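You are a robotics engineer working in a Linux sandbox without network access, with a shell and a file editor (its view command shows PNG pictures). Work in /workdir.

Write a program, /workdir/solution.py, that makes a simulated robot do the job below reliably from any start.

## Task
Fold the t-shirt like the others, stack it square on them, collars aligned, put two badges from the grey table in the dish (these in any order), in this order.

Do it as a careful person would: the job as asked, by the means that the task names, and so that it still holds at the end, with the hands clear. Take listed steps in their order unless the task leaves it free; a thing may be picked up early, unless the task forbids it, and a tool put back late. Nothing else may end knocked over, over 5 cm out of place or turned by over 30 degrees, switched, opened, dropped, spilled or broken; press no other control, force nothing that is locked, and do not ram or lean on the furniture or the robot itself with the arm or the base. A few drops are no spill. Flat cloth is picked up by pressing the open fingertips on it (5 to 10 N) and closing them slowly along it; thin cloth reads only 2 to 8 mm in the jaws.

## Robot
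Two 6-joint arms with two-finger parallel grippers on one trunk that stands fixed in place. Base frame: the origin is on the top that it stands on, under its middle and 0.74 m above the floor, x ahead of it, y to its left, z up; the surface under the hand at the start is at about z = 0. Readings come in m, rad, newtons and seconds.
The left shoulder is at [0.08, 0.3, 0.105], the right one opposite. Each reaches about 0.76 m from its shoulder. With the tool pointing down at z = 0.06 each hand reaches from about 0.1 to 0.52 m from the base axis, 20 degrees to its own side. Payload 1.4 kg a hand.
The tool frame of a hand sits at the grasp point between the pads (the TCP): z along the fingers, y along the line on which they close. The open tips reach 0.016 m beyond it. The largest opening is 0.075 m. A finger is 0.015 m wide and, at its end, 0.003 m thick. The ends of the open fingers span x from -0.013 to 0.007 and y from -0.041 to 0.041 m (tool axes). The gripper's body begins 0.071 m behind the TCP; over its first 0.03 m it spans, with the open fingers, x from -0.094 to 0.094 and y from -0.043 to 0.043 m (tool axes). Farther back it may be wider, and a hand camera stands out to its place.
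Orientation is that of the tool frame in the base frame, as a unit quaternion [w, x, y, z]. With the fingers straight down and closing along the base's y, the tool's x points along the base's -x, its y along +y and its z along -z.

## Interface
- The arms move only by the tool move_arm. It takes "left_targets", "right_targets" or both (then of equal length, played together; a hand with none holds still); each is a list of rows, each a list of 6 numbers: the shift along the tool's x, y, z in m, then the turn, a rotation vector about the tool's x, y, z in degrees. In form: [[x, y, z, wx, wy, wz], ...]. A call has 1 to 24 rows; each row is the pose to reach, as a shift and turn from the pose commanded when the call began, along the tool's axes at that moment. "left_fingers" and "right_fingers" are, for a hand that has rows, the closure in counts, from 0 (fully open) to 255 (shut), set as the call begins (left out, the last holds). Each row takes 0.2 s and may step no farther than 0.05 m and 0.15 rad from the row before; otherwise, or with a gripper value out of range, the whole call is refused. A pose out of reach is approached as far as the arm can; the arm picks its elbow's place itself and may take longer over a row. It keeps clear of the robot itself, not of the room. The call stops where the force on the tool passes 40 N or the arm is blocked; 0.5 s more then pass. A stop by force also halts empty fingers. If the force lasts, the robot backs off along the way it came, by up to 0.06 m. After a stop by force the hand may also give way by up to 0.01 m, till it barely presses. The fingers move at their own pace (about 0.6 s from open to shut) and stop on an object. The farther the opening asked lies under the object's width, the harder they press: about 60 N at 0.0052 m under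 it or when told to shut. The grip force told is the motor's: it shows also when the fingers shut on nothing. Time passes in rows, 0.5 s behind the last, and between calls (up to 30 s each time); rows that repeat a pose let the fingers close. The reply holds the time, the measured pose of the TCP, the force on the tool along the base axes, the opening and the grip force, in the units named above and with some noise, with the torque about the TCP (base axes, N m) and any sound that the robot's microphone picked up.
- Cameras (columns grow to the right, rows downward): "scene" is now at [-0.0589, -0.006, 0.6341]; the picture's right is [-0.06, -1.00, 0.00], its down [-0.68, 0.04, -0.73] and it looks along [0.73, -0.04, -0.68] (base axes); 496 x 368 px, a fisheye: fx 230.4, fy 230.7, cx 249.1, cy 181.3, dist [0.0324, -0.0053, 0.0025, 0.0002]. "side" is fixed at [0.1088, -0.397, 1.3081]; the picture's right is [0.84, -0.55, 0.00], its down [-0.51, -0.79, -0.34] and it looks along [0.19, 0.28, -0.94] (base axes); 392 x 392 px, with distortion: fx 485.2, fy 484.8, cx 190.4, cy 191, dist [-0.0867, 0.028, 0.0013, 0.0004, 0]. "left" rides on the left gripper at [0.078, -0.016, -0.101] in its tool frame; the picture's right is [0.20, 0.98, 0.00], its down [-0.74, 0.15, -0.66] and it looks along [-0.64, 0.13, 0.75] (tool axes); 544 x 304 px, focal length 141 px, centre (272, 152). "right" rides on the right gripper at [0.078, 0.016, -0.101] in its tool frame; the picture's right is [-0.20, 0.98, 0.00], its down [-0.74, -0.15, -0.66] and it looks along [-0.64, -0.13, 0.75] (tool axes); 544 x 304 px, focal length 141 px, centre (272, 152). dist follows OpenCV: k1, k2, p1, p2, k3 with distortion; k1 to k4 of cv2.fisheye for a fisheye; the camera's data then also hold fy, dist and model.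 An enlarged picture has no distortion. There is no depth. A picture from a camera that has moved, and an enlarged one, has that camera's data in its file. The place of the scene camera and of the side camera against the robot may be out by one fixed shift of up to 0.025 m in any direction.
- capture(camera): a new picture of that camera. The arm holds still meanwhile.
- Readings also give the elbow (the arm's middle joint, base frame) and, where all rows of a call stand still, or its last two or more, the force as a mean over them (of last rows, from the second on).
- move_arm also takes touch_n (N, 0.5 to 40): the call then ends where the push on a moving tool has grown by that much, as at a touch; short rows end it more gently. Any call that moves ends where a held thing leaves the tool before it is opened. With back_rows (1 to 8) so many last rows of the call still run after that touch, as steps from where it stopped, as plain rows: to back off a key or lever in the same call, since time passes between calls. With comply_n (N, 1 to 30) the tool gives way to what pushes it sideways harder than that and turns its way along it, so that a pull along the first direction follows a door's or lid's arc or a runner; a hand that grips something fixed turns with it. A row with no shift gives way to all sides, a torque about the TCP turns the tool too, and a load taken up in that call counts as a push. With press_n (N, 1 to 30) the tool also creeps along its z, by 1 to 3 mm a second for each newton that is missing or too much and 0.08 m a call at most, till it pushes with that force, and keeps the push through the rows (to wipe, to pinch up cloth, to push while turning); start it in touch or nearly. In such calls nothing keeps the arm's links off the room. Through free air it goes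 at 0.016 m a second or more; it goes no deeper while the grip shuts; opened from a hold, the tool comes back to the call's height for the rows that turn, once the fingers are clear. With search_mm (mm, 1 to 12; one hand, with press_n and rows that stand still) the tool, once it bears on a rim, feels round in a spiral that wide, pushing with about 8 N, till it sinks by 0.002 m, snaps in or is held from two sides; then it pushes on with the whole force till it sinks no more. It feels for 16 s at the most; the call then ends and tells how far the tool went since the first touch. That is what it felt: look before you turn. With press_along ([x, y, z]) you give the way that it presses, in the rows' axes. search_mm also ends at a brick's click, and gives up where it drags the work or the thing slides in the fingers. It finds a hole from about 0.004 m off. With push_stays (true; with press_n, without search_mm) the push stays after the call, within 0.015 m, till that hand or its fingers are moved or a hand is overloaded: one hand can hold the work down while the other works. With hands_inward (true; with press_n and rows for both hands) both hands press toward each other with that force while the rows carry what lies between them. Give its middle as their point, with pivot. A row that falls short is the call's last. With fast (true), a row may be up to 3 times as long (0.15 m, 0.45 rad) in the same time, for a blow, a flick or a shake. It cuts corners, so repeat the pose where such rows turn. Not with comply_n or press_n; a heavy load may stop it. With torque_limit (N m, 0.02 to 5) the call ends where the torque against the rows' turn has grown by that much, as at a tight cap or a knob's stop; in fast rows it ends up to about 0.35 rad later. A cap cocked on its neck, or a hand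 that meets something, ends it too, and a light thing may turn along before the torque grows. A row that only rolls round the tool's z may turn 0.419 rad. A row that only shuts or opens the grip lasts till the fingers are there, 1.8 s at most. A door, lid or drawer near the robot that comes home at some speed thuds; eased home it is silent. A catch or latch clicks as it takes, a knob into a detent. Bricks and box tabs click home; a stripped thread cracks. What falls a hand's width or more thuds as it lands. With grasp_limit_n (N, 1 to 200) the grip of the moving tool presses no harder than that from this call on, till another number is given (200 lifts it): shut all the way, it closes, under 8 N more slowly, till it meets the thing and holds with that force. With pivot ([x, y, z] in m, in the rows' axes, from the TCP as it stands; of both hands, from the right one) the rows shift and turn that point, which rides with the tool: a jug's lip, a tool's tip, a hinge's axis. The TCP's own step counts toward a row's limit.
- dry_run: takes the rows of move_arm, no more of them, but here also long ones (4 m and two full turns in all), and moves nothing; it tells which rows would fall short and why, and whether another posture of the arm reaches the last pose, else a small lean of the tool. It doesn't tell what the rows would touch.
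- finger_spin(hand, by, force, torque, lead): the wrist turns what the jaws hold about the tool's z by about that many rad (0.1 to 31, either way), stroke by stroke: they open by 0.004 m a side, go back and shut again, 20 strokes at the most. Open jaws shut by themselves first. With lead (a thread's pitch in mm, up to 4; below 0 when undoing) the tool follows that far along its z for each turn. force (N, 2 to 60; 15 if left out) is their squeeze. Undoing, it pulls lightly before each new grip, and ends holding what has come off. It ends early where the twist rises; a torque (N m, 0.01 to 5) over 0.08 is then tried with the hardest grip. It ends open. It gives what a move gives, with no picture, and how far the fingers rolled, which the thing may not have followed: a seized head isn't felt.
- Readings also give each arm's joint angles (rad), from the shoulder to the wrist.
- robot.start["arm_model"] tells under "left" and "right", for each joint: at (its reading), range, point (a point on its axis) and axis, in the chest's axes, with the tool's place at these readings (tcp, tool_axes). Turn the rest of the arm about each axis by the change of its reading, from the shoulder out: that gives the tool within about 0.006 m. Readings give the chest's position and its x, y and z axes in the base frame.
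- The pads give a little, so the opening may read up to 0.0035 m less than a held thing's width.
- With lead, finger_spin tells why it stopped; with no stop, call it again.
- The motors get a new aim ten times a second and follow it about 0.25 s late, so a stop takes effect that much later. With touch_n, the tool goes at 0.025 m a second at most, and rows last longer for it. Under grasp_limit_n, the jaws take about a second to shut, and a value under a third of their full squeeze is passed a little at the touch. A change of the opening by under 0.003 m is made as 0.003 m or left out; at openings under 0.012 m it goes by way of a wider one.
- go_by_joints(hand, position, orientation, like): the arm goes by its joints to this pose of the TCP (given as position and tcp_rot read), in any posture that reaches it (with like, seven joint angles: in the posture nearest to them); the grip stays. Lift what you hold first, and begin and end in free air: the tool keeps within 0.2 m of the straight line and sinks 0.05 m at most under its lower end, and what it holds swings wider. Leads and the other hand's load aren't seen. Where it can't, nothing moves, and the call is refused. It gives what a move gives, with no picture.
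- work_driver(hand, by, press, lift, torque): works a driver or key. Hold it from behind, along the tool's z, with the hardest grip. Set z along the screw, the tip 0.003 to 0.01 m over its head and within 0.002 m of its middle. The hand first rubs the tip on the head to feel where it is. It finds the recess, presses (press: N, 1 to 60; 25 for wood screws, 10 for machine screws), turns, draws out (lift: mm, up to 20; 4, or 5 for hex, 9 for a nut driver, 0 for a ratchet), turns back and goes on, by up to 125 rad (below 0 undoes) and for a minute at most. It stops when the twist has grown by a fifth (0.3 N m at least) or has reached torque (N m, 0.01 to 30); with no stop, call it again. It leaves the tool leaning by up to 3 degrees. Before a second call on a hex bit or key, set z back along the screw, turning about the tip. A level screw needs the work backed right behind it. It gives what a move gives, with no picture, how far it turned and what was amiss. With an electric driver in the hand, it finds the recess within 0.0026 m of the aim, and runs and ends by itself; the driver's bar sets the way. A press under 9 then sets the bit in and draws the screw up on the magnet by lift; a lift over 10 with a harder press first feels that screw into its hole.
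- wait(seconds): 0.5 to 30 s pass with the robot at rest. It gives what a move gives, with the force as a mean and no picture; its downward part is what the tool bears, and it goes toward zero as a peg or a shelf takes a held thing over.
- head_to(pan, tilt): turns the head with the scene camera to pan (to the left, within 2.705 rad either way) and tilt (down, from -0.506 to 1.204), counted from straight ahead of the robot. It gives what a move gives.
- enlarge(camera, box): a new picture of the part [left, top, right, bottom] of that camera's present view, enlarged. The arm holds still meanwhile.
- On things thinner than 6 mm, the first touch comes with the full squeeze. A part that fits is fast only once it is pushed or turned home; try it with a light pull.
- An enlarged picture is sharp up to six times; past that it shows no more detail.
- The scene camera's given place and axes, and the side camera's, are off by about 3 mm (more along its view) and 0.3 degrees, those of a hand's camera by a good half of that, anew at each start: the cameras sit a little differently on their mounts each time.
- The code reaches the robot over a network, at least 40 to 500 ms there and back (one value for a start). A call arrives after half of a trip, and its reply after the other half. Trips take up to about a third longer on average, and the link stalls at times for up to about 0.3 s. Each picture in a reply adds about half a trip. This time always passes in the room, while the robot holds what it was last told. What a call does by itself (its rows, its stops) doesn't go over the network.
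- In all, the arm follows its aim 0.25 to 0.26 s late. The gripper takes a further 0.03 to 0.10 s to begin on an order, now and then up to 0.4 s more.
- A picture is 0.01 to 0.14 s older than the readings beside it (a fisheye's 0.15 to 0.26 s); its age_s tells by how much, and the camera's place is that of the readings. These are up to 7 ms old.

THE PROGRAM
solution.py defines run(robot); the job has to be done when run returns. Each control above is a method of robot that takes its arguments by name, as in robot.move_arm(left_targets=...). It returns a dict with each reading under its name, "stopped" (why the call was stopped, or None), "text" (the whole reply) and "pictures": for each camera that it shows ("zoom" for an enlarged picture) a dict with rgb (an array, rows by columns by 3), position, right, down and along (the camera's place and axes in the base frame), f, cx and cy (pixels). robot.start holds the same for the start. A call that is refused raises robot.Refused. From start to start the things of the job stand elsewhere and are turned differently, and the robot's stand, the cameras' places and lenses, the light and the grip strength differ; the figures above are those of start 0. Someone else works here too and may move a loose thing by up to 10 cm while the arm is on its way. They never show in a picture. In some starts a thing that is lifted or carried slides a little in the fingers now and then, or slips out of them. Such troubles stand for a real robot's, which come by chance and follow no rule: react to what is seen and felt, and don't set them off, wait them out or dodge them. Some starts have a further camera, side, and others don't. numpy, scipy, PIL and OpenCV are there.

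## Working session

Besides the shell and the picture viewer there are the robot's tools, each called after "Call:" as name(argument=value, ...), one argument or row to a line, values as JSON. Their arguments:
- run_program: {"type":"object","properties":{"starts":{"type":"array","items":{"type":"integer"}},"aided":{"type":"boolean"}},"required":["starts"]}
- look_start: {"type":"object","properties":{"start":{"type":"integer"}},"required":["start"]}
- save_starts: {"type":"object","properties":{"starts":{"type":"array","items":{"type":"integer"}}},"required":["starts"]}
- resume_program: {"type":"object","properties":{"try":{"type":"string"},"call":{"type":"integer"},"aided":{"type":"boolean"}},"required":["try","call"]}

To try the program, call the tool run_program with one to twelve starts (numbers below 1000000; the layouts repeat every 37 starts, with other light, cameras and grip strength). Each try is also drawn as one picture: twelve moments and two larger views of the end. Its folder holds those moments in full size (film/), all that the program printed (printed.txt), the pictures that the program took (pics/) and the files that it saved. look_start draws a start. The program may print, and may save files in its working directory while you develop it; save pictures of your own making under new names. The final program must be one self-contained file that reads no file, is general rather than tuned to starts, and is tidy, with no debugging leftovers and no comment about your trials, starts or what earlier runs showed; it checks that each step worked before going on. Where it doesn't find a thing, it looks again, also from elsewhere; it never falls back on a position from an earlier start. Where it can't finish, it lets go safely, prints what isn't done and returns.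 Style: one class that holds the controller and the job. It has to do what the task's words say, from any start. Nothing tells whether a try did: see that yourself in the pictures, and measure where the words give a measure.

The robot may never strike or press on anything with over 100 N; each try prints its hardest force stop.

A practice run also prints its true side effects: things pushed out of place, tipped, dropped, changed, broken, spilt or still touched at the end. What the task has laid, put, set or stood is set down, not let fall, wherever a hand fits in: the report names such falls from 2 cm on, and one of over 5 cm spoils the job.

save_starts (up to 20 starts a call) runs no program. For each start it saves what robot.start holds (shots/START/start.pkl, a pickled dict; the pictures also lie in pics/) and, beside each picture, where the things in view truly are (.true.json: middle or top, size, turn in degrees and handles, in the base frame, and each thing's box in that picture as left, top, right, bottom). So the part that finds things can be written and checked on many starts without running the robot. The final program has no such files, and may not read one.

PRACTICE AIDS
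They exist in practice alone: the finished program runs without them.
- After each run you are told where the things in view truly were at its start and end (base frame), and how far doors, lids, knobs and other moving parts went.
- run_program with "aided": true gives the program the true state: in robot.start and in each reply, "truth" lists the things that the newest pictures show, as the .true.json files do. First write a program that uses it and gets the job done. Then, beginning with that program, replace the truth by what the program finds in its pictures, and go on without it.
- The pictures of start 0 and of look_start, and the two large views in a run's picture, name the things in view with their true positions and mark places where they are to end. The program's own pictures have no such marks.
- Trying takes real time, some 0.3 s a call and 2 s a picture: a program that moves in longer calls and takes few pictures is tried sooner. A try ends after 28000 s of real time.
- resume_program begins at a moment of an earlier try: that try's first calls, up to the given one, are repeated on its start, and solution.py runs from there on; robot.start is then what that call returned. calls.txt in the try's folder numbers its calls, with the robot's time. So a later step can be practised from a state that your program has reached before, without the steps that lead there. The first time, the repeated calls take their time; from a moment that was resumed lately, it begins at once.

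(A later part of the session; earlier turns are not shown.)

```bash
cd /workdir && wc -l src/*.py solution.py && cat dev/ed.py && cat dev/w5.py && cat src/b_motion.py
```

```text
   446 src/a_head.py
   325 src/b_motion.py
   147 src/c_vision.py
   205 src/d_things.py
    45 src/dev_tail.py
   139 src/e_pile.py
    89 src/f_cloth.py
    18 src/final.py
   338 src/g_unfold.py
   236 src/h_fold.py
     3 src/x1.py
    18 src/x2.py
     5 src/x3.py
    10 src/x4.py
    14 src/x5.py
    14 src/x6.py
     5 src/x7.py
    34 src/x8.py
    47 src/x9.py
    19 src/x_survey.py
    11 src/xr.py
  1887 solution.py
  4055 total
import re
def sub(f,old,new,n=1):
    s=open('/workdir/src/'+f).read();assert old in s,(f,old[:60]);open('/workdir/src/'+f,'w').write(s.replace(old,new) if n==0 else s.replace(old,new,n))
def func(f,name,new):
    """replace a def (method or function) by new text"""
    s=open('/workdir/src/'+f).read()
    m=re.search(r'^( *)(@staticmethod\n *)?def %s\(.*?(?=^\1(?:def |@)|\Z)'%name,s,re.S|re.M);assert m,name
    old=m.group(0);tail=old[len(old.rstrip('\n')):]
    open('/workdir/src/'+f,'w').write(s[:m.start()]+(new.strip('\n')+tail if new else '')+s[m.end():])
from lib import *
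pic,state,mem,_=load(sorted(glob.glob('../runs/063_start34/k*hang.pkl'))[-1]);c=job(state,mem)
c.pile=np.array([0.266,0.235,0.02]);c.middle=-0.05
cur={}
c.pose=lambda h:cur[h]
c.clear=lambda p:True
c.stay=lambda *a,**k:None;c.gap=lambda h:0.003
log=[]
def move(paths,speed=0.2,opening=None,**k):
    rows=c.rows(paths,speed)
    for h in paths:
        g=min(c.wall_gap(h,*p) for p in rows[h])
        if g<min(c.wall_gap(h,*c.pose(h)),0)-0.005: log.append('X%.3f'%g);raise RuntimeError('wall')
        if h=='left': log.append('%.3f'%g)
    for h in paths: cur[h]=rows[h][-1]
c.move=move
for tl in(0.42,0.436,0.484):
  for far in(0.5,0.548,0.6):
    c.table_left,c.table_far=tl,far;out=[]
    for width,yaws in((0.2,None),(0.3,None),(0.36,None),(0.44,None),(0.285,{'left':-1.5,'right':1.5}),(0.285,{'left':-0.5,'right':0.5})):
        ends=c.lay_ends(width,yaws)
        for _ in range(8):
            path=[{h:c.over_end(h,ends[h],z,yaws) for h in S.HANDS} for z in(0.47,0.38,0.11,0.05,0.032)]
            if c.feasible({h:[p[h] for p in path] for h in S.HANDS}): break
            ends={h:e+0.012*S.X for h,e in ends.items()}
        cur.update(path[-1]);log.clear();log.append('%.3f'%c.wall_gap('left',*cur['left']))
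        try: c.release();c.park()
        except RuntimeError: log.append('STUCK')
        out.append(' '.join(log))
    print(tl,far,' | '.join(out))

class ShirtJob:
    """Controller and job. A step that fails raises RuntimeError, and is then tried afresh."""

    def __init__(self, robot):
        self.robot = robot
        self.state = dict(robot.start)
        self.mirror = 1
        self.camera_shift = np.zeros(3)
        self.arm_errors = dict.fromkeys(HANDS, (np.zeros(6), np.zeros(3)))    # offsets of the joints, and their home shift
        self.overview = None
        self.table_far = self.table_left = self.table_right = None
        self.middle = 0.0           # y of the line along which the shirt is laid out
        self.pile = None            # (x, y, yaw) of the pile as last seen
        self.pile_home = None       # where the pile lay before it was moved
        self.push_height = 0.0285   # of the TCP when the fingertips clear the table and meet the pile's lowest shirt
        self.dish_home = None       # where the dish stood before it was moved
        self.dish_yaw = 0.0         # followed from look to look, as the dish's two ends are alike
        self.cloth_middle = None    # of the shirt as last seen
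        self.stacked = False
        self.pile_by_print = None   # the pile's pose, told from the print of the shirt that was stacked on it

    # ---------------------------------------------------------------- readings and kinematics

    def call(self, control, **arguments):
        try:
            reply = getattr(self.robot, control)(**arguments)
        except self.robot.Refused as refusal:
            raise RuntimeError(f"{control} was refused: {refusal}") from refusal
        self.state.update(reply)
        return reply

    def real(self, hand):
        return hand if self.mirror > 0 else OTHER[hand]

    def flip(self):
        return np.diag([1.0, self.mirror, 1.0])

    def reading(self, hand):
        """A hand's pose as the motors tell it."""
        point, (w, x, y, z) = (self.state[self.real(hand) + name] for name in ("_position", "_tcp_rot"))
        return self.flip() @ point, self.flip() @ Rotation.from_quat([x, y, z, w]).as_matrix() @ self.flip()

    def as_true(self, hand, pose):
        offsets, shift = self.arm_errors[hand]
        point, rotation = displaced(pose[0] - self.base(hand), pose[1], offsets)
        return point + self.base(hand) + shift, rotation

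    def as_read(self, hand, pose):
        offsets, shift = self.arm_errors[hand]
        point, rotation = displaced(pose[0] - self.base(hand) - shift, pose[1], -offsets)
        return point + self.base(hand), rotation

    def pose(self, hand):
        return self.as_true(hand, self.reading(hand))

    def position(self, hand):
        return self.pose(hand)[0]

    def rotation(self, hand):
        return self.pose(hand)[1]

    def gap(self, hand):
        return self.state[self.real(hand) + "_finger_gap"]

    @staticmethod
    def base(hand):
        return np.array([0.06, 0.3 * SIDE[hand], 0.0])

    def azimuth(self, hand, point):
        return bearing(point - self.base(hand))

    def polar(self, hand, radius, azimuth, z):
        return self.base(hand) + radius * heading(azimuth) + z * Z

    def joints(self, hand, point, rotation):
        """Joint readings for tool poses, and how far they stay from the arm's limits."""
        offsets, shift = self.arm_errors[hand]
        local = point - self.base(hand) - shift
        angles, bend = arm_angles(local, rotation)
        angles = angles - offsets
        margins = (np.minimum(angles - JOINT_LOW, JOINT_HIGH - angles).min(-1),
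                   bend - max(offsets[2], 0) - np.interp(point[..., 2], [0.2, 0.4], [0.3, 0.55]),
                   5 * np.linalg.norm((local - rotation @ WRIST_TO_TCP)[..., :2], axis=-1) - 0.25)
        return angles, np.min(np.broadcast_arrays(*margins), axis=0)

    def off_base(self, hand, point, rotation):
        """Whether the wrist and the camera stay clear of the arm's own base."""
        radii = np.linalg.norm((bulk(point, rotation) - self.base(hand))[..., :2], axis=-1)
        return (radii[..., 6] > 0.162) & (radii[..., 4] > 0.1)

    def wall_gap(self, hand, point, rotation):
        """How far the hand, its camera and the elbow stay from a wall behind the table's left end."""
        if hand == "right" or self.table_left is None:
            return 1.0
        azimuth, shoulder = np.moveaxis(self.joints(hand, point, rotation)[0], -1, 0)[:2]
        elbow = self.base(hand)[1] + (0.02 + 0.264 * np.sin(shoulder)) * np.sin(azimuth)
        parts = bulk(point, rotation)[..., 1] + HAND_BULK[:, 3]
        return self.table_left + 0.008 - np.maximum(parts.max(-1), elbow + 0.06)

    def touches_pile(self, point, rotation):
        balls = bulk(point, rotation)
        beside = np.maximum([box_distance(self.pile, PILE, balls) - PILE_MARGIN, balls[:, 2] - PILE[2]], 0)
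        return np.any(np.hypot(*beside) < HAND_BULK[:, 3])

    def reachable(self, hand, point, rotation):
        """The pose, rolled and then tilted in the arm's plane by as little as brings it within reach."""
        point = np.array(point, float)
        roll = self.joints(hand, point, rotation)[0][5]
        rotation = rotation @ about(Z, np.clip(roll, -1.97, 1.97) - roll)
        tilts = np.arange(-0.8, 2.0, 0.02)
        choices = about(heading(self.azimuth(hand, point) - np.pi / 2), tilts) @ rotation
        margin = self.joints(hand, point, choices)[1]
        return point, choices[np.argmin(np.where(margin > 0.06, np.abs(tilts), 10 - margin))]

    def aimed(self, hand, point, pitch=0.0, lean=0.0, roll=0.0):
        """A pose told by the tool's angles against the arm's plane."""
        point = np.array(point, float)
        wrist = Rotation.from_euler("YXZ", [-pitch, lean, roll]).as_matrix()
        return self.reachable(hand, point, about(Z, self.azimuth(hand, point)) @ wrist @ DOWN)

    def wrist_angles(self, hand, point, rotation):
        local = about(Z, -self.azimuth(hand, point)) @ rotation @ DOWN
        return Rotation.from_matrix(local).as_euler("YXZ") * [-1, 1, 1]

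    def gripping(self, hand, point, closing, along=-Z, camera=None):
        """A pose told by the fingers' direction and the line on which they close."""
        point, along = np.array(point, float), unit(along)
        closing = unit(closing - along * (closing @ along))
        choices = [np.c_[np.cross(way, along), way, along] for way in (closing, -closing)]
        if camera is None:
            camera = self.base(hand) - at_height(point, 0)
        return self.reachable(hand, point, max(choices, key=lambda rotation: rotation[:, 0] @ camera))

    # ---------------------------------------------------------------- motion

    def rows(self, paths, speed):
        """Paths of poses, one for each moving hand, cut into rows that are played together."""
        most_turn = 0.28 if speed > BRISK else 0.128
        rows = {hand: [self.pose(hand)] for hand in paths}

        def turn(start, end):
            return Rotation.from_matrix(end[1] @ start[1].T).as_rotvec()

        def between(start, end, share):
            rotation = Rotation.from_rotvec(turn(start, end) * share).as_matrix() @ start[1]
            return start[0] + (end[0] - start[0]) * share, rotation

        def shares(starts, ends):
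            count = max(max(np.linalg.norm(ends[hand][0] - starts[hand][0]) / (speed * ROW_TIME),
                            np.linalg.norm(turn(starts[hand], ends[hand])) / most_turn) for hand in paths)
            count = max(1, int(np.ceil(count - 0.03)))
            return np.arange(1, count + 1) / count

        for goals in zip(*paths.values()):
            starts = {hand: rows[hand][-1] for hand in paths}
            goals = {hand: self.reachable(hand, *goal) for hand, goal in zip(paths, goals)}
            for share in shares(starts, goals):
                last = {hand: rows[hand][-1] for hand in paths}
                step = {hand: self.reachable(hand, *between(starts[hand], goals[hand], share)) for hand in paths}
                for part in shares(last, step):
                    for hand in paths:
                        rows[hand].append(between(last[hand], step[hand], part))
        return {hand: poses[1:] for hand, poses in rows.items()}

    def targets(self, hand, start, poses):
        """Poses as the shifts and turns that the robot takes, counted from a starting pose."""
        origin, axes = self.as_read(hand, start)
        signs = np.array([1, self.mirror, 1, self.mirror, 1, self.mirror])
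        targets, last = [], np.zeros(3)
        for point, rotation in (self.as_read(hand, pose) for pose in poses):
            turn = Rotation.from_matrix(axes.T @ rotation).as_rotvec(degrees=True)
            last = min(turn, turn - 360 * unit(turn), key=lambda choice: np.linalg.norm(choice - last))
            targets.append((signs * np.r_[axes.T @ (point - origin), last]).tolist())
        return targets

    def fingers(self, hands, opening):
        if opening is None:
            return {}
        return {self.real(hand) + "_fingers": int(255 * (1 - opening / FULL_OPENING)) for hand in hands}

    def move(self, paths, speed=0.2, opening=None, skips=3, **options):
        """Play the paths and check that the hands got there. A few rows that fall short are skipped."""
        rows = self.rows(paths, speed)
        for hand in paths:
            if min(self.wall_gap(hand, *pose) for pose in rows[hand]) < min(self.wall_gap(hand, *self.pose(hand)), 0) - 0.005:
                raise RuntimeError("the arm would come too near the wall")
        starts, count = {hand: self.pose(hand) for hand in paths}, len(rows[next(iter(paths))])
        for first in range(0, count, 24):
            part = {hand: rows[hand][first:first + 24] for hand in paths}
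            targets = {self.real(hand) + "_targets": self.targets(hand, starts[hand], part[hand]) for hand in paths}
            stopped = self.call("move_arm", **targets, **options, **self.fingers(paths, opening), fast=speed > BRISK)["stopped"]
            if stopped:
                self.note('stop', *[self.info(hand) for hand in paths])
                raise RuntimeError(f"the arm stopped: {stopped}")
            starts = {hand: part[hand][-1] for hand in paths}
            lags = np.max([self.lags(hand, part[hand]) for hand in paths], axis=0)
            if lags[-1] > 0.03:
                self.note('short', skips, np.argmin(lags), len(lags), *[self.info(hand) for hand in paths], [l for l in self.state['text'].split(chr(10)) if 'short' in l])
                rest = {hand: rows[hand][first + np.argmin(lags) + 1:] for hand in paths}
                if not skips or not all(rest.values()):
                    raise RuntimeError("the arm fell short")
                self.move(rest, speed, opening, skips - 1, **options)
                return

    def lags(self, hand, poses):
        """How far the hand is from each of these poses."""
        place, axes = self.pose(hand)
        return [max(np.linalg.norm(place - point), 0.06 * np.linalg.norm(axes - rotation)) for point, rotation in poses]

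    def stay(self, hands, count, opening=None, **options):
        """Rows that stand still, for the fingers to move or the tool to press."""
        options.update({self.real(hand) + "_targets": [[0.0] * 6] * count for hand in hands})
        return self.call("move_arm", **options, **self.fingers(hands, opening))

    def feasible(self, paths):
        """Whether the arms can follow these paths within their limits, off the wall and well clear of each other."""
        inward = 0.006 * (len(paths) - 1) * Y
        return (all(self.joints(hand, *pose)[1] > 0.03 and self.wall_gap(hand, *pose) > 0
                    for hand in paths for pose in paths[hand])
                and self.clear({hand: [(point - SIDE[hand] * inward, rotation) for point, rotation in path]
                                for hand, path in paths.items()}))

    def clear(self, paths):
        """Whether the arms can follow these paths without meeting the robot itself."""
        rows = {self.real(hand) + "_targets": self.targets(hand, self.pose(hand), paths[hand]) for hand in paths}
        return "fall short" not in self.call("dry_run", **rows)["text"]

    def route(self, hand, goal, start=None, height=0.13):
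        """A way to a pose: up to a safe height, round the arm's base, and down."""
        start = start or self.pose(hand)
        ends = [np.r_[distance(point, self.base(hand)), self.azimuth(hand, point), max(point[2], height),
                      self.wrist_angles(hand, point, rotation)] for point, rotation in (start, goal)]
        path = [self.reachable(hand, at_height(start[0], ends[0][2]), start[1])]
        for share in (0.25, 0.5, 0.75):
            radius, azimuth, z, *angles = ends[0] + (ends[1] - ends[0]) * share
            path.append(self.off_wall(hand, self.aimed(hand, self.polar(hand, max(radius, 0.24), azimuth, z), *angles), 0.025))
        return path + [self.reachable(hand, at_height(goal[0], ends[1][2]), goal[1]), goal]

    def travel(self, goals, speed=0.4, opening=None, height=0.13):
        """Take the hands to their goals: together, or one by one where they would meet."""
        paths = {hand: self.route(hand, goal, height=height) for hand, goal in goals.items()}
        if any(self.wall_gap(hand, *goal) < 0.03 for hand, goal in goals.items()):
            speed = min(speed, 0.15)
        if len(paths) == 1 or self.clear(paths):
            self.move(paths, speed, opening)
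        else:
            for hand in sorted(paths, key=lambda hand: not self.clear({hand: paths[hand]})):
                self.move({hand: paths[hand]}, speed, opening)

    def shifted(self, hand, shift, pose=None):
        point, rotation = pose or self.pose(hand)
        return self.reachable(hand, point + shift, rotation)

    def off_wall(self, hand, pose, gap):
        return self.shifted(hand, min(self.wall_gap(hand, *pose) - gap, 0) * Y, pose)

    def settle(self, hands):
        """Give an arm that is stretched out the time to come to rest."""
        if any(distance(self.position(hand), self.base(hand)) > 0.44 for hand in hands):
            self.call("wait", seconds=1.0)

    def lower(self, hand, pose):
        """Bring a hand down to a pose, stopping at a touch; whether it got there.

        If the joints' friction leaves it beside the pose, it goes up a little and comes down again.
        """
        if self.position(hand)[2] > pose[0][2] + 0.06:
            self.move({hand: [self.shifted(hand, 0.045 * Z, pose)]}, speed=0.15)
        for rise in 0.0, 0.015, 0.0:
            above = self.shifted(hand, (self.position(hand)[2] - pose[0][2] + rise) * Z, pose)
            with contextlib.suppress(RuntimeError):
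                self.move({hand: [above, pose]}, speed=0.04, touch_n=14)
            miss = self.position(hand) - pose[0]
            self.note('lowered', miss)
            if miss[2] < 0.008 and np.hypot(*miss[:2]) < 0.008:
                break
        return miss[2] < 0.008

    def waiting(self, hand, stance):
        radius, azimuth, z, pitch = stance
        return self.aimed(hand, self.polar(hand, radius, azimuth * SIDE[hand], z), pitch)

    def park(self, left=FRONT, right=ASIDE):
        """Both hands to their waiting places."""
        goals = {hand: self.waiting(hand, stance) for hand, stance in zip(HANDS, (left, right))}
        goals = {hand: goal for hand, goal in goals.items() if np.linalg.norm(self.position(hand) - goal[0]) > 0.03}
        if goals:
            self.travel(goals)

    def unlock(self, hand):
        """Bring an arm whose elbow has snapped through back to its usual posture."""
        if self.state[self.real(hand) + "_joint angles"][3] < 0.35:
            point, rotation = self.waiting(hand, FRONT)
            x, y, z, w = Rotation.from_matrix(self.flip() @ rotation @ self.flip()).as_quat().tolist()
            self.call("go_by_joints", hand=self.real(hand), position=(self.flip() @ point).tolist(),
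                      orientation=[w, x, y, z], like=[0.0, 0.0, 0.0, 1.57, 1.34, 1.57, 0.0])

    def placed(self, picture, shift):
        """The picture with its camera corrected and mirrored into the planning frame."""
        axes = {axis: self.flip() @ picture[axis] for axis in ("right", "down", "along")}
        return {**picture, **axes, "position": self.flip() @ (picture["position"] + shift)}

    def scene(self):
        """The head camera's whole view."""
        self.overview = self.call("capture", camera="scene")["pictures"]["scene"]
        return self.placed(self.overview, self.camera_shift)

    def enlarged(self, camera, view, points):
        """An enlarged picture of the part of a camera's view that holds these points."""
        pixels, size = project(view, points), np.array(view["rgb"].shape[1::-1])
        box = np.r_[np.clip(pixels.min(0), 0, size - 8), np.clip(pixels.max(0), 8, size)]
        return self.call("enlarge", camera=camera, box=[int(edge) for edge in box])["pictures"]["zoom"]

    def close_up(self, points):
        """An enlarged picture by the head camera."""
        return self.placed(self.enlarged("scene", self.placed(self.overview, self.camera_shift), points), self.camera_shift)

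    def hand_view(self, hand, points=None):
        """A picture by a hand's camera, enlarged round these points if any are given."""
        name = self.real(hand)
        picture = self.placed(self.call("capture", camera=name)["pictures"][name], 0.0)
        if points is not None:
            picture = self.placed(self.enlarged(name, picture, points), 0.0)
        return carried(picture, self.reading(hand), self.pose(hand))
```

```bash
cd /workdir && cat src/f_cloth.py
```

```text
    # ---------------------------------------------------------------- handling cloth

    def look_at_shirt(self, z=0.004):
        self.park()
        return self.see_shirt(z)

    def see_shirt(self, z):
        """Map masks of the shirt and of its print at this height, and how strongly creases shade it."""
        picture = self.keep('shirt', self.close_up(rectangle([0.35, self.middle + 0.03], 0, 0.58, 0.76)))
        masks = colours(picture, level(z))
        camera = picture["position"] - z * Z
        cloth = masks["cloth"] & ~box_shadow(camera, self.pile, (*PILE[:2], PILE[2] - z), PILE_MARGIN)
        parts = blobs(solid(cloth & (GRID[..., 0] < self.table_far + 0.03), 0.004))
        if not parts or area(parts[0]) < 0.008:
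            raise RuntimeError("the shirt was not found")
        shade = np.log(sample(picture, level(z))[..., :2].sum(-1) + 5)
        relief = cv2.GaussianBlur(shade, (0, 0), 2) - cv2.GaussianBlur(shade, (0, 0), 8)
        inner = signed_depth(parts[0])
        self.cloth_middle = GRID[parts[0]].mean(0)
        return {**{name: mask & parts[0] for name, mask in masks.items()}, "cloth": parts[0],
                "creases": relief[inner > min(0.05, inner.max() / 2)].std()}

    def pinch(self, grips, opening=0.04):
        """Press the open fingertips on the cloth and close them; after a miss, harder and farther in."""
        self.travel({hand: self.shifted(hand, 0.05 * Z, pose) for hand, pose in grips.items()},
                    opening=opening, height=0.12)
        self.settle(grips)
        for push in 6, 10, 13:
            self.move({hand: [pose] for hand, pose in grips.items()}, speed=0.15)
            self.note('down', [(self.position(hand) - pose[0]).round(3).tolist() for hand, pose in grips.items()])
            if any(distance(self.position(hand), pose[0]) > 0.008 for hand, pose in grips.items()):
                self.move({hand: [self.shifted(hand, 0.025 * Z, pose), pose] for hand, pose in grips.items()}, speed=0.12)
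                self.note('again', [(self.position(hand) - pose[0]).round(3).tolist() for hand, pose in grips.items()])
            self.stay(grips, 5, press_n=push)
            self.stay(grips, 1, opening=0.0)
            self.note('pinch', *[self.info(hand) for hand in grips])
            grips = {hand: self.shifted(hand, 0.007 * unit(at_height(self.cloth_middle - pose[0][:2], 0)), pose)
                     for hand, pose in grips.items() if not 0.0012 < self.gap(hand) < 0.02}
            if not grips:
                return
            self.move({hand: [self.shifted(hand, 0.03 * Z, pose)] for hand, pose in grips.items()}, opening=opening)
        raise RuntimeError("the fingers caught no cloth")

    def holds(self, hand):
        return 0.0004 < self.gap(hand) < 0.02

    def check_hold(self, hands=HANDS):
        if not all(self.holds(hand) for hand in hands):
            raise RuntimeError("the cloth slipped out of the fingers")

    def release(self, hands=HANDS, back=0.0):
        """Let go and draw the fingers out of the cloth: straight up, or apart where the arms would meet."""
        self.stay(hands, 1, opening=max(0.028, *map(self.gap, hands)))
        out = {hand: self.shifted(hand, -back * self.rotation(hand)[:, 2] + 0.005 * Z) for hand in hands}
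        for aside in 0.0, 0.04:
            paths = {hand: [pose, self.shifted(hand, 0.07 * Z + SIDE[hand] * aside * Y, pose)] for hand, pose in out.items()}
            if self.clear(paths):
                break
        with contextlib.suppress(RuntimeError):
            self.move(paths, speed=BRISK)

    def corner_grips(self, middle, yaw, width, leans, forward=0.0):
        """Poses of both hands astride the two ends of an edge that lies across the yaw.

        The hands lean in from the sides to keep clear of each other, and may be tipped forward.
        """
        along, across = heading(yaw), heading(yaw + np.pi / 2)
        tip = about(across, -forward)
        return {hand: self.gripping(hand, middle + SIDE[hand] * width / 2 * across, tip @ along,
                                    tip @ (-SIDE[hand] * np.sin(lean) * across - np.cos(lean) * Z),
                                    SIDE[hand] * across - 0.3 * along) for hand, lean in zip(HANDS, leans)}

    def carry_cloth(self, poses, speed=0.15):
        """Move both hands through pairs of poses, and check that they still hold the cloth."""
        self.move({hand: [pair[hand] for pair in poses] for hand in HANDS}, speed)
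        self.check_hold()

    @staticmethod
    def measure_folded(mask):
        """Middle, yaw, length and width of a folded shirt that lies roughly along x."""
        points = GRID[mask]
        best = None
        for yaw in np.arange(-0.4, 0.4, 0.01):
            axes = about(Z, yaw)[:2, :2]
            low, high = np.percentile(points @ axes, [1, 99], axis=0)
            if best is None or np.prod(high - low) < np.prod(best[2]):
                best = at_height(axes @ (low + high) / 2, 0), yaw, high - low
        return best[0], best[1], *(best[2] / 0.98)
```

```bash
cd /workdir && cat src/g_unfold.py
```

```text
    # ---------------------------------------------------------------- unfolding

    def table_grip(self, hand, hold, least_tilt=0.0, roll=0.0):
        """The pose that best pinches cloth at a hold (x, y, closing direction), with the fingertips level."""
        point = np.array([min(hold[0], self.table_far - 0.018), hold[1], TIPS])
        rolls, tilts = np.reshape(np.meshgrid(np.arange(-1.9, 1.95, 0.1), np.arange(least_tilt, 0.75, 0.06)), (2, -1))
        yaws = self.azimuth(hand, point) + rolls
        rotations = about(Z, yaws) @ about(Y, -tilts) @ DOWN
        margins = np.minimum(*(self.joints(hand, point + lift * Z, rotations)[1] for lift in (0, 0.05)))
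        costs = tilts ** 2 + 0.7 * np.cos(yaws - hold[2]) ** 2 + 0.15 * (rolls - roll) ** 2
        for rotation in rotations[margins > 0.07][np.argsort(costs[margins > 0.07])]:
            if (self.off_base(hand, point, rotation) and self.wall_gap(hand, point, rotation) > 0.005
                    and not self.touches_pile(point, rotation)):
                return point - at_height(0.008 * rotation[:, 2], 0), rotation
        raise RuntimeError("the cloth lies out of the hand's reach")

    def approach(self, grips):
        return {hand: self.route(hand, grip, height=0.12) for hand, grip in grips.items()}

    def hem_line(self):
        """How near the robot the hem is laid, for the collar to stay on the table."""
        return float(np.clip(self.table_far - 0.42, 0.115, 0.155))

    def lay_ends(self, width, final):
        """Where the hands end when they lay down cloth that they hold this far apart."""
        edge = rectangle(self.pile, self.pile[2], *PILE[:2])[:, 1].min() - PILE_MARGIN
        left = self.middle + width / 2
        if not final:
            left = min(max(left, 0.09), edge - 0.04)
        nearest = self.hem_line()
        radius = nearest + (0.01 if final else 0.02)
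        ends = {}
        for hand, y in zip(HANDS, (left, left - width)):
            aside = min(abs(y - self.base(hand)[1]), radius)
            ends[hand] = np.array([max(0.06 + np.sqrt(radius ** 2 - aside ** 2), nearest), y, 0.0])
        if final:
            ends["left"][0] = ends["right"][0] = max(end[0] for end in ends.values())
        ends["right"] = ends["left"] + width * unit(ends["right"] - ends["left"])
        return ends

    def over_end(self, hand, end, z, yaws):
        """The pose at this height on the slope down which a hand lays cloth; with yaws, the hands keep these."""
        ahead = np.interp(z, [0.04, 0.05, 0.11, 0.38, 0.47], [0.0, 0.05, 0.145, 0.41, 0.43])
        point = np.array([min(end[0] + ahead, 0.6), end[1], z])
        low_pitch = np.interp(distance(point, self.base(hand)), [0.12, 0.2], [-0.1, 0.4])
        pitch = np.interp(z, [0.05, 0.11, 0.38], [low_pitch, 0.5, 0.9])
        roll = (yaws[hand] - self.azimuth(hand, point) if yaws else
                SIDE[hand] * np.interp(z, [0.04, 0.05, 0.11, 0.38], [0.7, 0.5, 0.2, 0.0]))
        for twist in sorted(np.arange(-10, 11) * 0.1, key=abs):
            pose = self.aimed(hand, point, pitch, 0.0, roll + twist)
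            if self.off_base(hand, *pose):
                break
        return pose

    def hanging(self, ends, yaws):
        """The poses in which the hands hold the cloth up before they lay it down."""
        points = {hand: end + [0.46 - (ends["left"][0] + ends["right"][0]) / 2, 0, 0.49] for hand, end in ends.items()}
        return {hand: self.aimed(hand, point, 0.9, 0.0, yaws[hand] - self.azimuth(hand, point) if yaws else 0.0)
                for hand, point in points.items()}

    def kept_yaws(self, grips):
        """The hands' yaws that leave the corners untwisted once the line between them lies across the table."""
        turn = wrap(np.pi / 2 - bearing(grips["left"][0] - grips["right"][0]))
        return {hand: SIDE[hand] * np.clip(SIDE[hand] * (self.azimuth(hand, point) + self.wrist_angles(hand, point, rotation)[2]
                                                         + turn), -1.7, -0.35) for hand, (point, rotation) in grips.items()}

    def lift_paths(self, grips, ends, yaws):
        """From two grips on the table up to where the cloth hangs between the hands."""
        stations = []
        for poses in grips, self.hanging(ends, yaws):
            left, right = (poses[hand][0] for hand in HANDS)
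            stations.append(np.r_[(left + right) / 2, wrap(bearing(left - right) - np.pi / 2), distance(left, right),
                                  np.ravel([self.wrist_angles(hand, *poses[hand]) for hand in HANDS])])
        paths = {hand: [self.shifted(hand, 0.07 * Z, grips[hand])] for hand in HANDS}
        for share, z in ((0.15, 0.2), (0.4, 0.33), (0.7, 0.43), (1.0, 0.49)):
            x, y, _, turn, width, *angles = stations[0] + (stations[1] - stations[0]) * share
            for hand, wrist in zip(HANDS, (angles[:3], angles[3:])):
                point = np.array([x, y, z]) + SIDE[hand] * width / 2 * heading(turn + np.pi / 2)
                paths[hand].append(self.aimed(hand, point, *wrist))
        return paths

    def plan_lay(self, left, right, final):
        """Grips by which the hands can take the cloth at these holds and lift it; None if they cannot."""
        turn = wrap(np.pi / 2 - bearing(left - right))
        if abs(turn) > 2.0 or distance(left, right) < 0.15:
            return None
        ends = self.lay_ends(max(distance(left, right), HEM_SPAN * final), final)
        rolls = [np.clip(-SIDE[hand] * np.pi / 2 - turn - self.azimuth(hand, hold), -1.9, 1.9) if final else -0.6 * turn
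                 for hand, hold in zip(HANDS, (left, right))]
        for tilts in (0.0, 0.0), (0.6, 0.0), (0.0, 0.6), (0.6, 0.6):
            try:
                grips = {hand: self.table_grip(hand, *choice) for hand, *choice in zip(HANDS, (left, right), tilts, rolls)}
            except RuntimeError:
                continue
            lifts = self.lift_paths(grips, ends, final and self.kept_yaws(grips))
            if self.feasible({hand: path + lifts[hand] for hand, path in self.approach(grips).items()}):
                return grips
            self.note('no', tilts, self.state['text'][-200:])
        return None

    def look_at_hanging(self):
        """How far the upper edge of the cloth sags between the hands, and whether it hangs open with its back in view."""
        left, right = (point + 0.012 * rotation[:, 2] for point, rotation in map(self.pose, HANDS))
        drops = np.arange(-0.05, 0.42, 0.003)
        points = np.linspace(left, right, 100) - drops[:, None, None] * Z
        masks = colours(self.keep('hang', self.close_up(np.r_[points[0], points[-1]])), points)
        parts = blobs(morph(masks["cloth"], cv2.MORPH_OPEN, 0.004))
        if not parts:
            raise RuntimeError("no cloth hangs between the hands")
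        sag = np.percentile(drops[np.argmax(parts[0][:, 25:75], axis=0)], 90)
        low = (drops > 0.22) & (drops < 0.37)
        return max(float(sag), 0.0), parts[0][low, 15:85].mean() > 0.85 and (masks["print"] & parts[0])[low].sum() < 60

    def hold_up(self, grips, yaws):
        """Lift the cloth by two grips and draw it taut; the hands' distance, and whether it faces the wrong way."""
        self.pinch(grips)
        width = max(distance(*map(self.position, HANDS)), HEM_SPAN * bool(yaws))
        self.note('yaws', yaws, [self.wrist_angles(hand, *grips[hand]).round(2).tolist() for hand in HANDS])
        self.move(self.lift_paths({hand: self.pose(hand) for hand in HANDS}, self.lay_ends(width, yaws), yaws), speed=BRISK)
        for _ in range(4):
            self.check_hold()
            sag, averted = self.look_at_hanging()
            taut = min(width + 0.65 * sag, 0.295 if yaws else 0.45)
            self.note('sag', width, sag, taut, averted)
            if taut < width + (0.008 if yaws else 0.02):
                break
            width = taut
            self.carry_cloth([self.hanging(self.lay_ends(width, yaws), yaws)])
        return width, averted

    def lay_down(self, width, yaws):
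        """Lay the hanging cloth down toward the robot; where the hands end."""
        ends = self.lay_ends(width, yaws)
        for _ in range(8):
            path = [{hand: self.over_end(hand, ends[hand], z, yaws) for hand in HANDS} for z in (0.47, 0.38, 0.11, 0.05, 0.032)]
            if self.feasible({hand: [pair[hand] for pair in path] for hand in HANDS}):
                break
            self.note('no end', self.state['text'][-200:])
            ends = {hand: end + 0.012 * X for hand, end in ends.items()}
        self.carry_cloth(path, speed=0.2)
        self.note('laid', self.info('left'), self.info('right'))
        self.release()
        return list(ends.values())

    def lay_sideways(self, width):
        """Lay the hanging hem down from near to far, where the hands can swap its corners; where the hands end."""
        path = [{hand: self.aimed(hand, middle + SIDE[hand] * width / 2 * heading(turn + np.pi / 2), pitch, 0.0,
                                  0.6 * (hand == "right")) for hand in HANDS} for *middle, turn, pitch in SIDEWAYS]
        self.note('sideways', self.feasible({hand: [pair[hand] for pair in path] for hand in HANDS}), self.state['text'][-200:])
        self.carry_cloth(path, speed=0.2)
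        self.release()
        return [point for point, _ in path[-1].values()]

    def lay(self, grips, kind, may_swap):
        """Lift the cloth and lay it down again: sideways, if it hangs by the hem and faces the wrong way."""
        yaws = self.kept_yaws(grips) if kind == "hem" else None
        width, averted = self.hold_up(grips, yaws)
        if yaws and may_swap and averted:
            return self.lay_sideways(width), "swap"
        return self.lay_down(width, yaws)[::-1 if kind == "new left" else 1], kind

    def draw_out(self, points):
        """Lift the cloth by the corner that stands out most and lay it down as a rope; where that corner lies."""
        reach = np.linalg.norm(points - self.base("right")[:2], axis=1)
        room = box_distance(self.pile, PILE, points)
        scores = np.linalg.norm(points - points.mean(0), axis=1) - 0.6 * points[:, 1]
        scores -= (room < 0.06) | (points[:, 0] > self.table_far)
        hand = "right" if np.any(reach < 0.58) else "left"
        if hand == "right":
            scores -= (reach > 0.61) | (reach < 0.17)
        self.pinch({hand: self.table_grip(hand, hold_at(points, points[np.argmax(scores)]))})
        if hand == "left":
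            self.let_go()
            return []
        far = np.array([min(0.46, self.table_far - 0.03), self.middle + 0.17, 0.0])
        end = np.array([0.26, self.middle - 0.25, 0.0])
        self.move({hand: [self.shifted(hand, 0.15 * Z), self.aimed(hand, at_height((self.position(hand) + far) / 2, 0.42), 0.8),
                          self.aimed(hand, far + 0.48 * Z, 1.0), self.aimed(hand, far + 0.1 * (end - far) + 0.39 * Z, 0.9),
                          self.aimed(hand, far + 0.85 * (end - far) + 0.08 * Z, 0.4),
                          self.aimed(hand, end + 0.04 * Z, 0.3)]}, speed=BRISK)
        self.check_hold([hand])
        self.release([hand])
        return [end]

    def let_go(self):
        """After a mishap: lower whatever cloth hangs from the hands to the table, open them and take them away."""
        hanging = [hand for hand in HANDS if self.holds(hand) and self.position(hand)[2] > 0.12]
        others = [hand for hand in HANDS if hand not in hanging]
        if others:
            with contextlib.suppress(RuntimeError):
                self.release(others)
                self.travel({hand: self.waiting(hand, FRONT) for hand in others})
        if hanging:
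            width = min(distance(*map(self.position, HANDS)), 0.3) if len(hanging) == 2 else 0.1
            with contextlib.suppress(RuntimeError):
                self.travel({hand: self.aimed(hand, [0.28, self.middle + SIDE[hand] * width / 2, 0.06], 0.6)
                             for hand in hanging}, speed=0.2, height=0.25)
            self.release(hanging)
        for hand in HANDS:
            with contextlib.suppress(RuntimeError):
                self.unlock(hand)

    @staticmethod
    def holds_by_hem(points, pose, length, face_up):
        """Choices of holds (left, right, kind) on a shirt whose hem lies at a pose, the best first.

        The first lays the hem near with the print down. The others bring it to where the hands take it so.
        """
        local = in_frame(pose, points)
        rim = local[(local[:, 0] < 0.02) & (np.abs(local[:, 1]) < length / 2 + 0.02)]
        hem, corners, sleeves = [], [], []
        for side in (-1, 1) if face_up else (1, -1):
            across = side * (np.max(side * rim[:, 1], initial=length / 2 - 0.02) - 0.012)
            edge = np.min(local[np.abs(local[:, 1] - across) < 0.005, 0], initial=0.03)
            hem.append(np.r_[on_table(pose, [edge + 0.009, across]), pose[2]])
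            corners.append(hold_at(points, corner_near(points, hem[-1], hem[-1][:2] - points.mean(0))))
            sleeves.append(hold_at(points, points[np.argmax(local @ [0.5, side] - (local[:, 0] < 0.7 * local[:, 0].max()))]))
        return [(*hem, "hem"), (*hem[::-1], "hem"), (*sleeves, "sleeves"),
                (corners[0], sleeves[0], "side"), (sleeves[1], corners[1], "side"), (*sleeves[::-1], "sleeves")]

    @staticmethod
    def holds_by_tips(points, ends):
        """Choices of holds on cloth that was just laid down: the newer held corner and the tip farthest away."""
        middle = points.mean(0) if len(ends) == 1 else np.mean(ends, axis=0)[:2]
        choices = []
        for end in ends[::-1]:
            corner = corner_near(points, end, end[:2] - middle)
            if len(ends) == 1:
                tip = points[np.argmax(np.linalg.norm(points - corner, axis=1))]
            else:
                tip = points[np.argmax(np.abs((points - middle) @ heading(bearing(ends[0] - ends[1]) + np.pi / 2)[:2]))]
            old, new = hold_at(points, corner), hold_at(points, tip)
            choices += [(old, new, "new right"), (new, old, "new left")][::1 if corner[1] > tip[1] else -1]
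        return choices

    def flat_pose(self, shirt):
        """The pose of a shirt that lies spread with its collar far, and how much of its hem is turned back; or None."""
        pose = centre_line(shirt, self.table_far)
        along, across = np.moveaxis(in_frame(pose, GRID), -1, 0)
        middle = shirt & (np.abs(across) < 0.12)
        turned = np.percentile(along[middle], 0.5) if middle.any() else 1.0
        core = (along > turned + 0.025) & (along < 0.385) & (GRID[..., 0] < self.table_far - 0.01)
        core &= np.abs(across) < np.interp(along, [0.3, 0.385], [0.135, 0.08])
        spread = morph(shirt_shape(pose), cv2.MORPH_DILATE, 0.025)
        self.note('flat?', pose, turned, turned < 0.3 and shirt[core].mean(), area(shirt & ~spread))
        if turned < 0.07 and core.any() and shirt[core].mean() > 0.985 and area(shirt & ~spread) < 0.002:
            return pose, turned
        return None

    def tucked(self, shirt, pose):
        """The area that is missing at the worse shoulder of the flat shirt."""
        along, across = np.moveaxis(in_frame(pose, GRID), -1, 0)
        missing = shirt_shape(pose) & ~shirt & (along > 0.3) & (GRID[..., 0] < self.table_far)
        return max(area(missing & (np.abs(side * across - 0.122) < 0.042)) for side in SIDE.values())

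    def spread_sleeves(self, shirt, pose):
        """Pinch both cuffs and draw them apart, to bring out a shoulder that lies tucked under."""
        grips, shifts = {}, {}
        for hand in HANDS:
            local = in_frame(pose, GRID[shirt]) * [1, SIDE[hand]]
            outward = local @ [0.15, 1] - (local[:, 0] < 0.19)
            cuff = local[outward > outward.max() - 0.018].mean(0)
            goal = [np.clip(cuff[0], 0.265, 0.3), np.interp(cuff[0], [0.22, 0.29], [0.205, 0.24])]
            self.note('cuff', hand, cuff, goal)
            cuff, goal = on_table(pose, np.array([cuff, goal]) * [1, SIDE[hand]])
            grips[hand] = self.table_grip(hand, np.r_[cuff, pose[2]], 0.0, -SIDE[hand] * np.pi / 2)
            shifts[hand] = at_height(goal - cuff, 0.01)
        self.pinch(grips, opening=0.032)
        self.move({hand: [self.shifted(hand, 0.2 * shifts[hand] + 0.012 * Z), self.shifted(hand, shifts[hand])]
                   for hand in HANDS}, speed=0.06)
        self.note('spread', self.info('left'), self.info('right'))
        self.release()

    def look_at_laid(self):
        """The view and the flat pose of a shirt that was laid by its hem, after its shoulders are brought out."""
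        for remaining in 2, 1, 0:
            view = self.look_at_shirt()
            flat = self.flat_pose(view["cloth"])
            self.note('tucked', flat and self.tucked(view["cloth"], flat[0]) * 1e4)
            if not (remaining and flat and area(view["print"]) < 0.0008 and self.tucked(view["cloth"], flat[0]) > 0.0012):
                break
            try:
                self.spread_sleeves(view["cloth"], flat[0])
            except RuntimeError as error:
                self.note('trouble', error)
                self.let_go()
        return view, flat

    def next_holds(self, view, flat, ends, laid):
        """Choices of holds for the next lay, from what shows of the shirt and how it was laid last."""
        points, face_up = GRID[view["cloth"]], area(view["stripes"]) > 0.0005
        hem = find_hem(view["cloth"], ends)
        choices = []
        if flat:
            choices = self.holds_by_hem(points, compose(flat[0], flat[1] * X), 2 * HALF_SHIRT[0, 1], face_up)[2:]
        elif laid[-1:] == ["swap"]:
            edge = np.r_[np.mean(ends, axis=0)[:2], bearing(ends[0] - ends[1]) + np.pi / 2]
            choices = self.holds_by_hem(points, edge, HEM_SPAN, False)
        elif laid[-1:] == ["hem"] and area(view["cloth"]) > 0.1 and not (hem and hem[0][0] < self.table_far - 0.02):
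            choices = self.holds_by_hem(points, np.r_[np.mean(ends, axis=0)[:2], 0], HEM_SPAN, face_up)[2:]
        elif hem:
            covered = abs(wrap(hem[0][2] - np.pi)) < 0.8 and area(view["print"]) < 0.0005
            choices = self.holds_by_hem(points, *hem, face_up or covered)
        choices = [choice for choice in choices if laid[-2:] != 2 * [choice[2]] and laid[-1:] != ["failed " + choice[2]]]
        if ends and not (len(laid) > 4 and all(kind.startswith("new") for kind in laid[-5:])):
            choices += self.holds_by_tips(points, ends)
        return choices

    def unfold(self):
        """Lay the shirt down by ever better corners, till it lies flat and face down with its hem near; its pose."""
        ends, laid = [], []
        for _ in range(MOST_LAYS):
            view, flat = self.look_at_laid() if laid[-1:] == ["hem"] else (self.look_at_shirt(), None)
            self.note('seen', area(view["cloth"]), area(view["print"]), area(view["stripes"]), view["creases"])
            if flat and area(view["print"]) < 0.0008:
                (pose, turned), leeway = flat, max(laid.count("hem") - 2, 0)
                placed = abs(pose[2]) < 0.2 and abs(pose[1] - self.middle) < 0.05 and pose[0] < min(0.21, self.table_far - 0.345)
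                if (placed and view["creases"] < 0.045 + 0.008 * leeway and turned < 0.035 + 0.01 * leeway
                        and self.tucked(view["cloth"], pose) < 0.0018):
                    return pose
            kind = "rope"
            try:
                for left, right, kind in self.next_holds(view, flat, ends, laid):
                    grips = self.plan_lay(left, right, kind == "hem")
                    self.note('pair', left, right, kind, grips is not None, self.calls)
                    if grips:
                        ends, kind = self.lay(grips, kind, laid[-1:] != ["swap"])
                        break
                else:
                    kind = "rope"
                    ends = self.draw_out(GRID[view["cloth"]])
            except MISHAPS as error:
                self.note('trouble', error)
                self.let_go()
                ends, kind = [], "failed " + kind
            laid.append(kind)
        raise RuntimeError("the shirt could not be laid flat")
```

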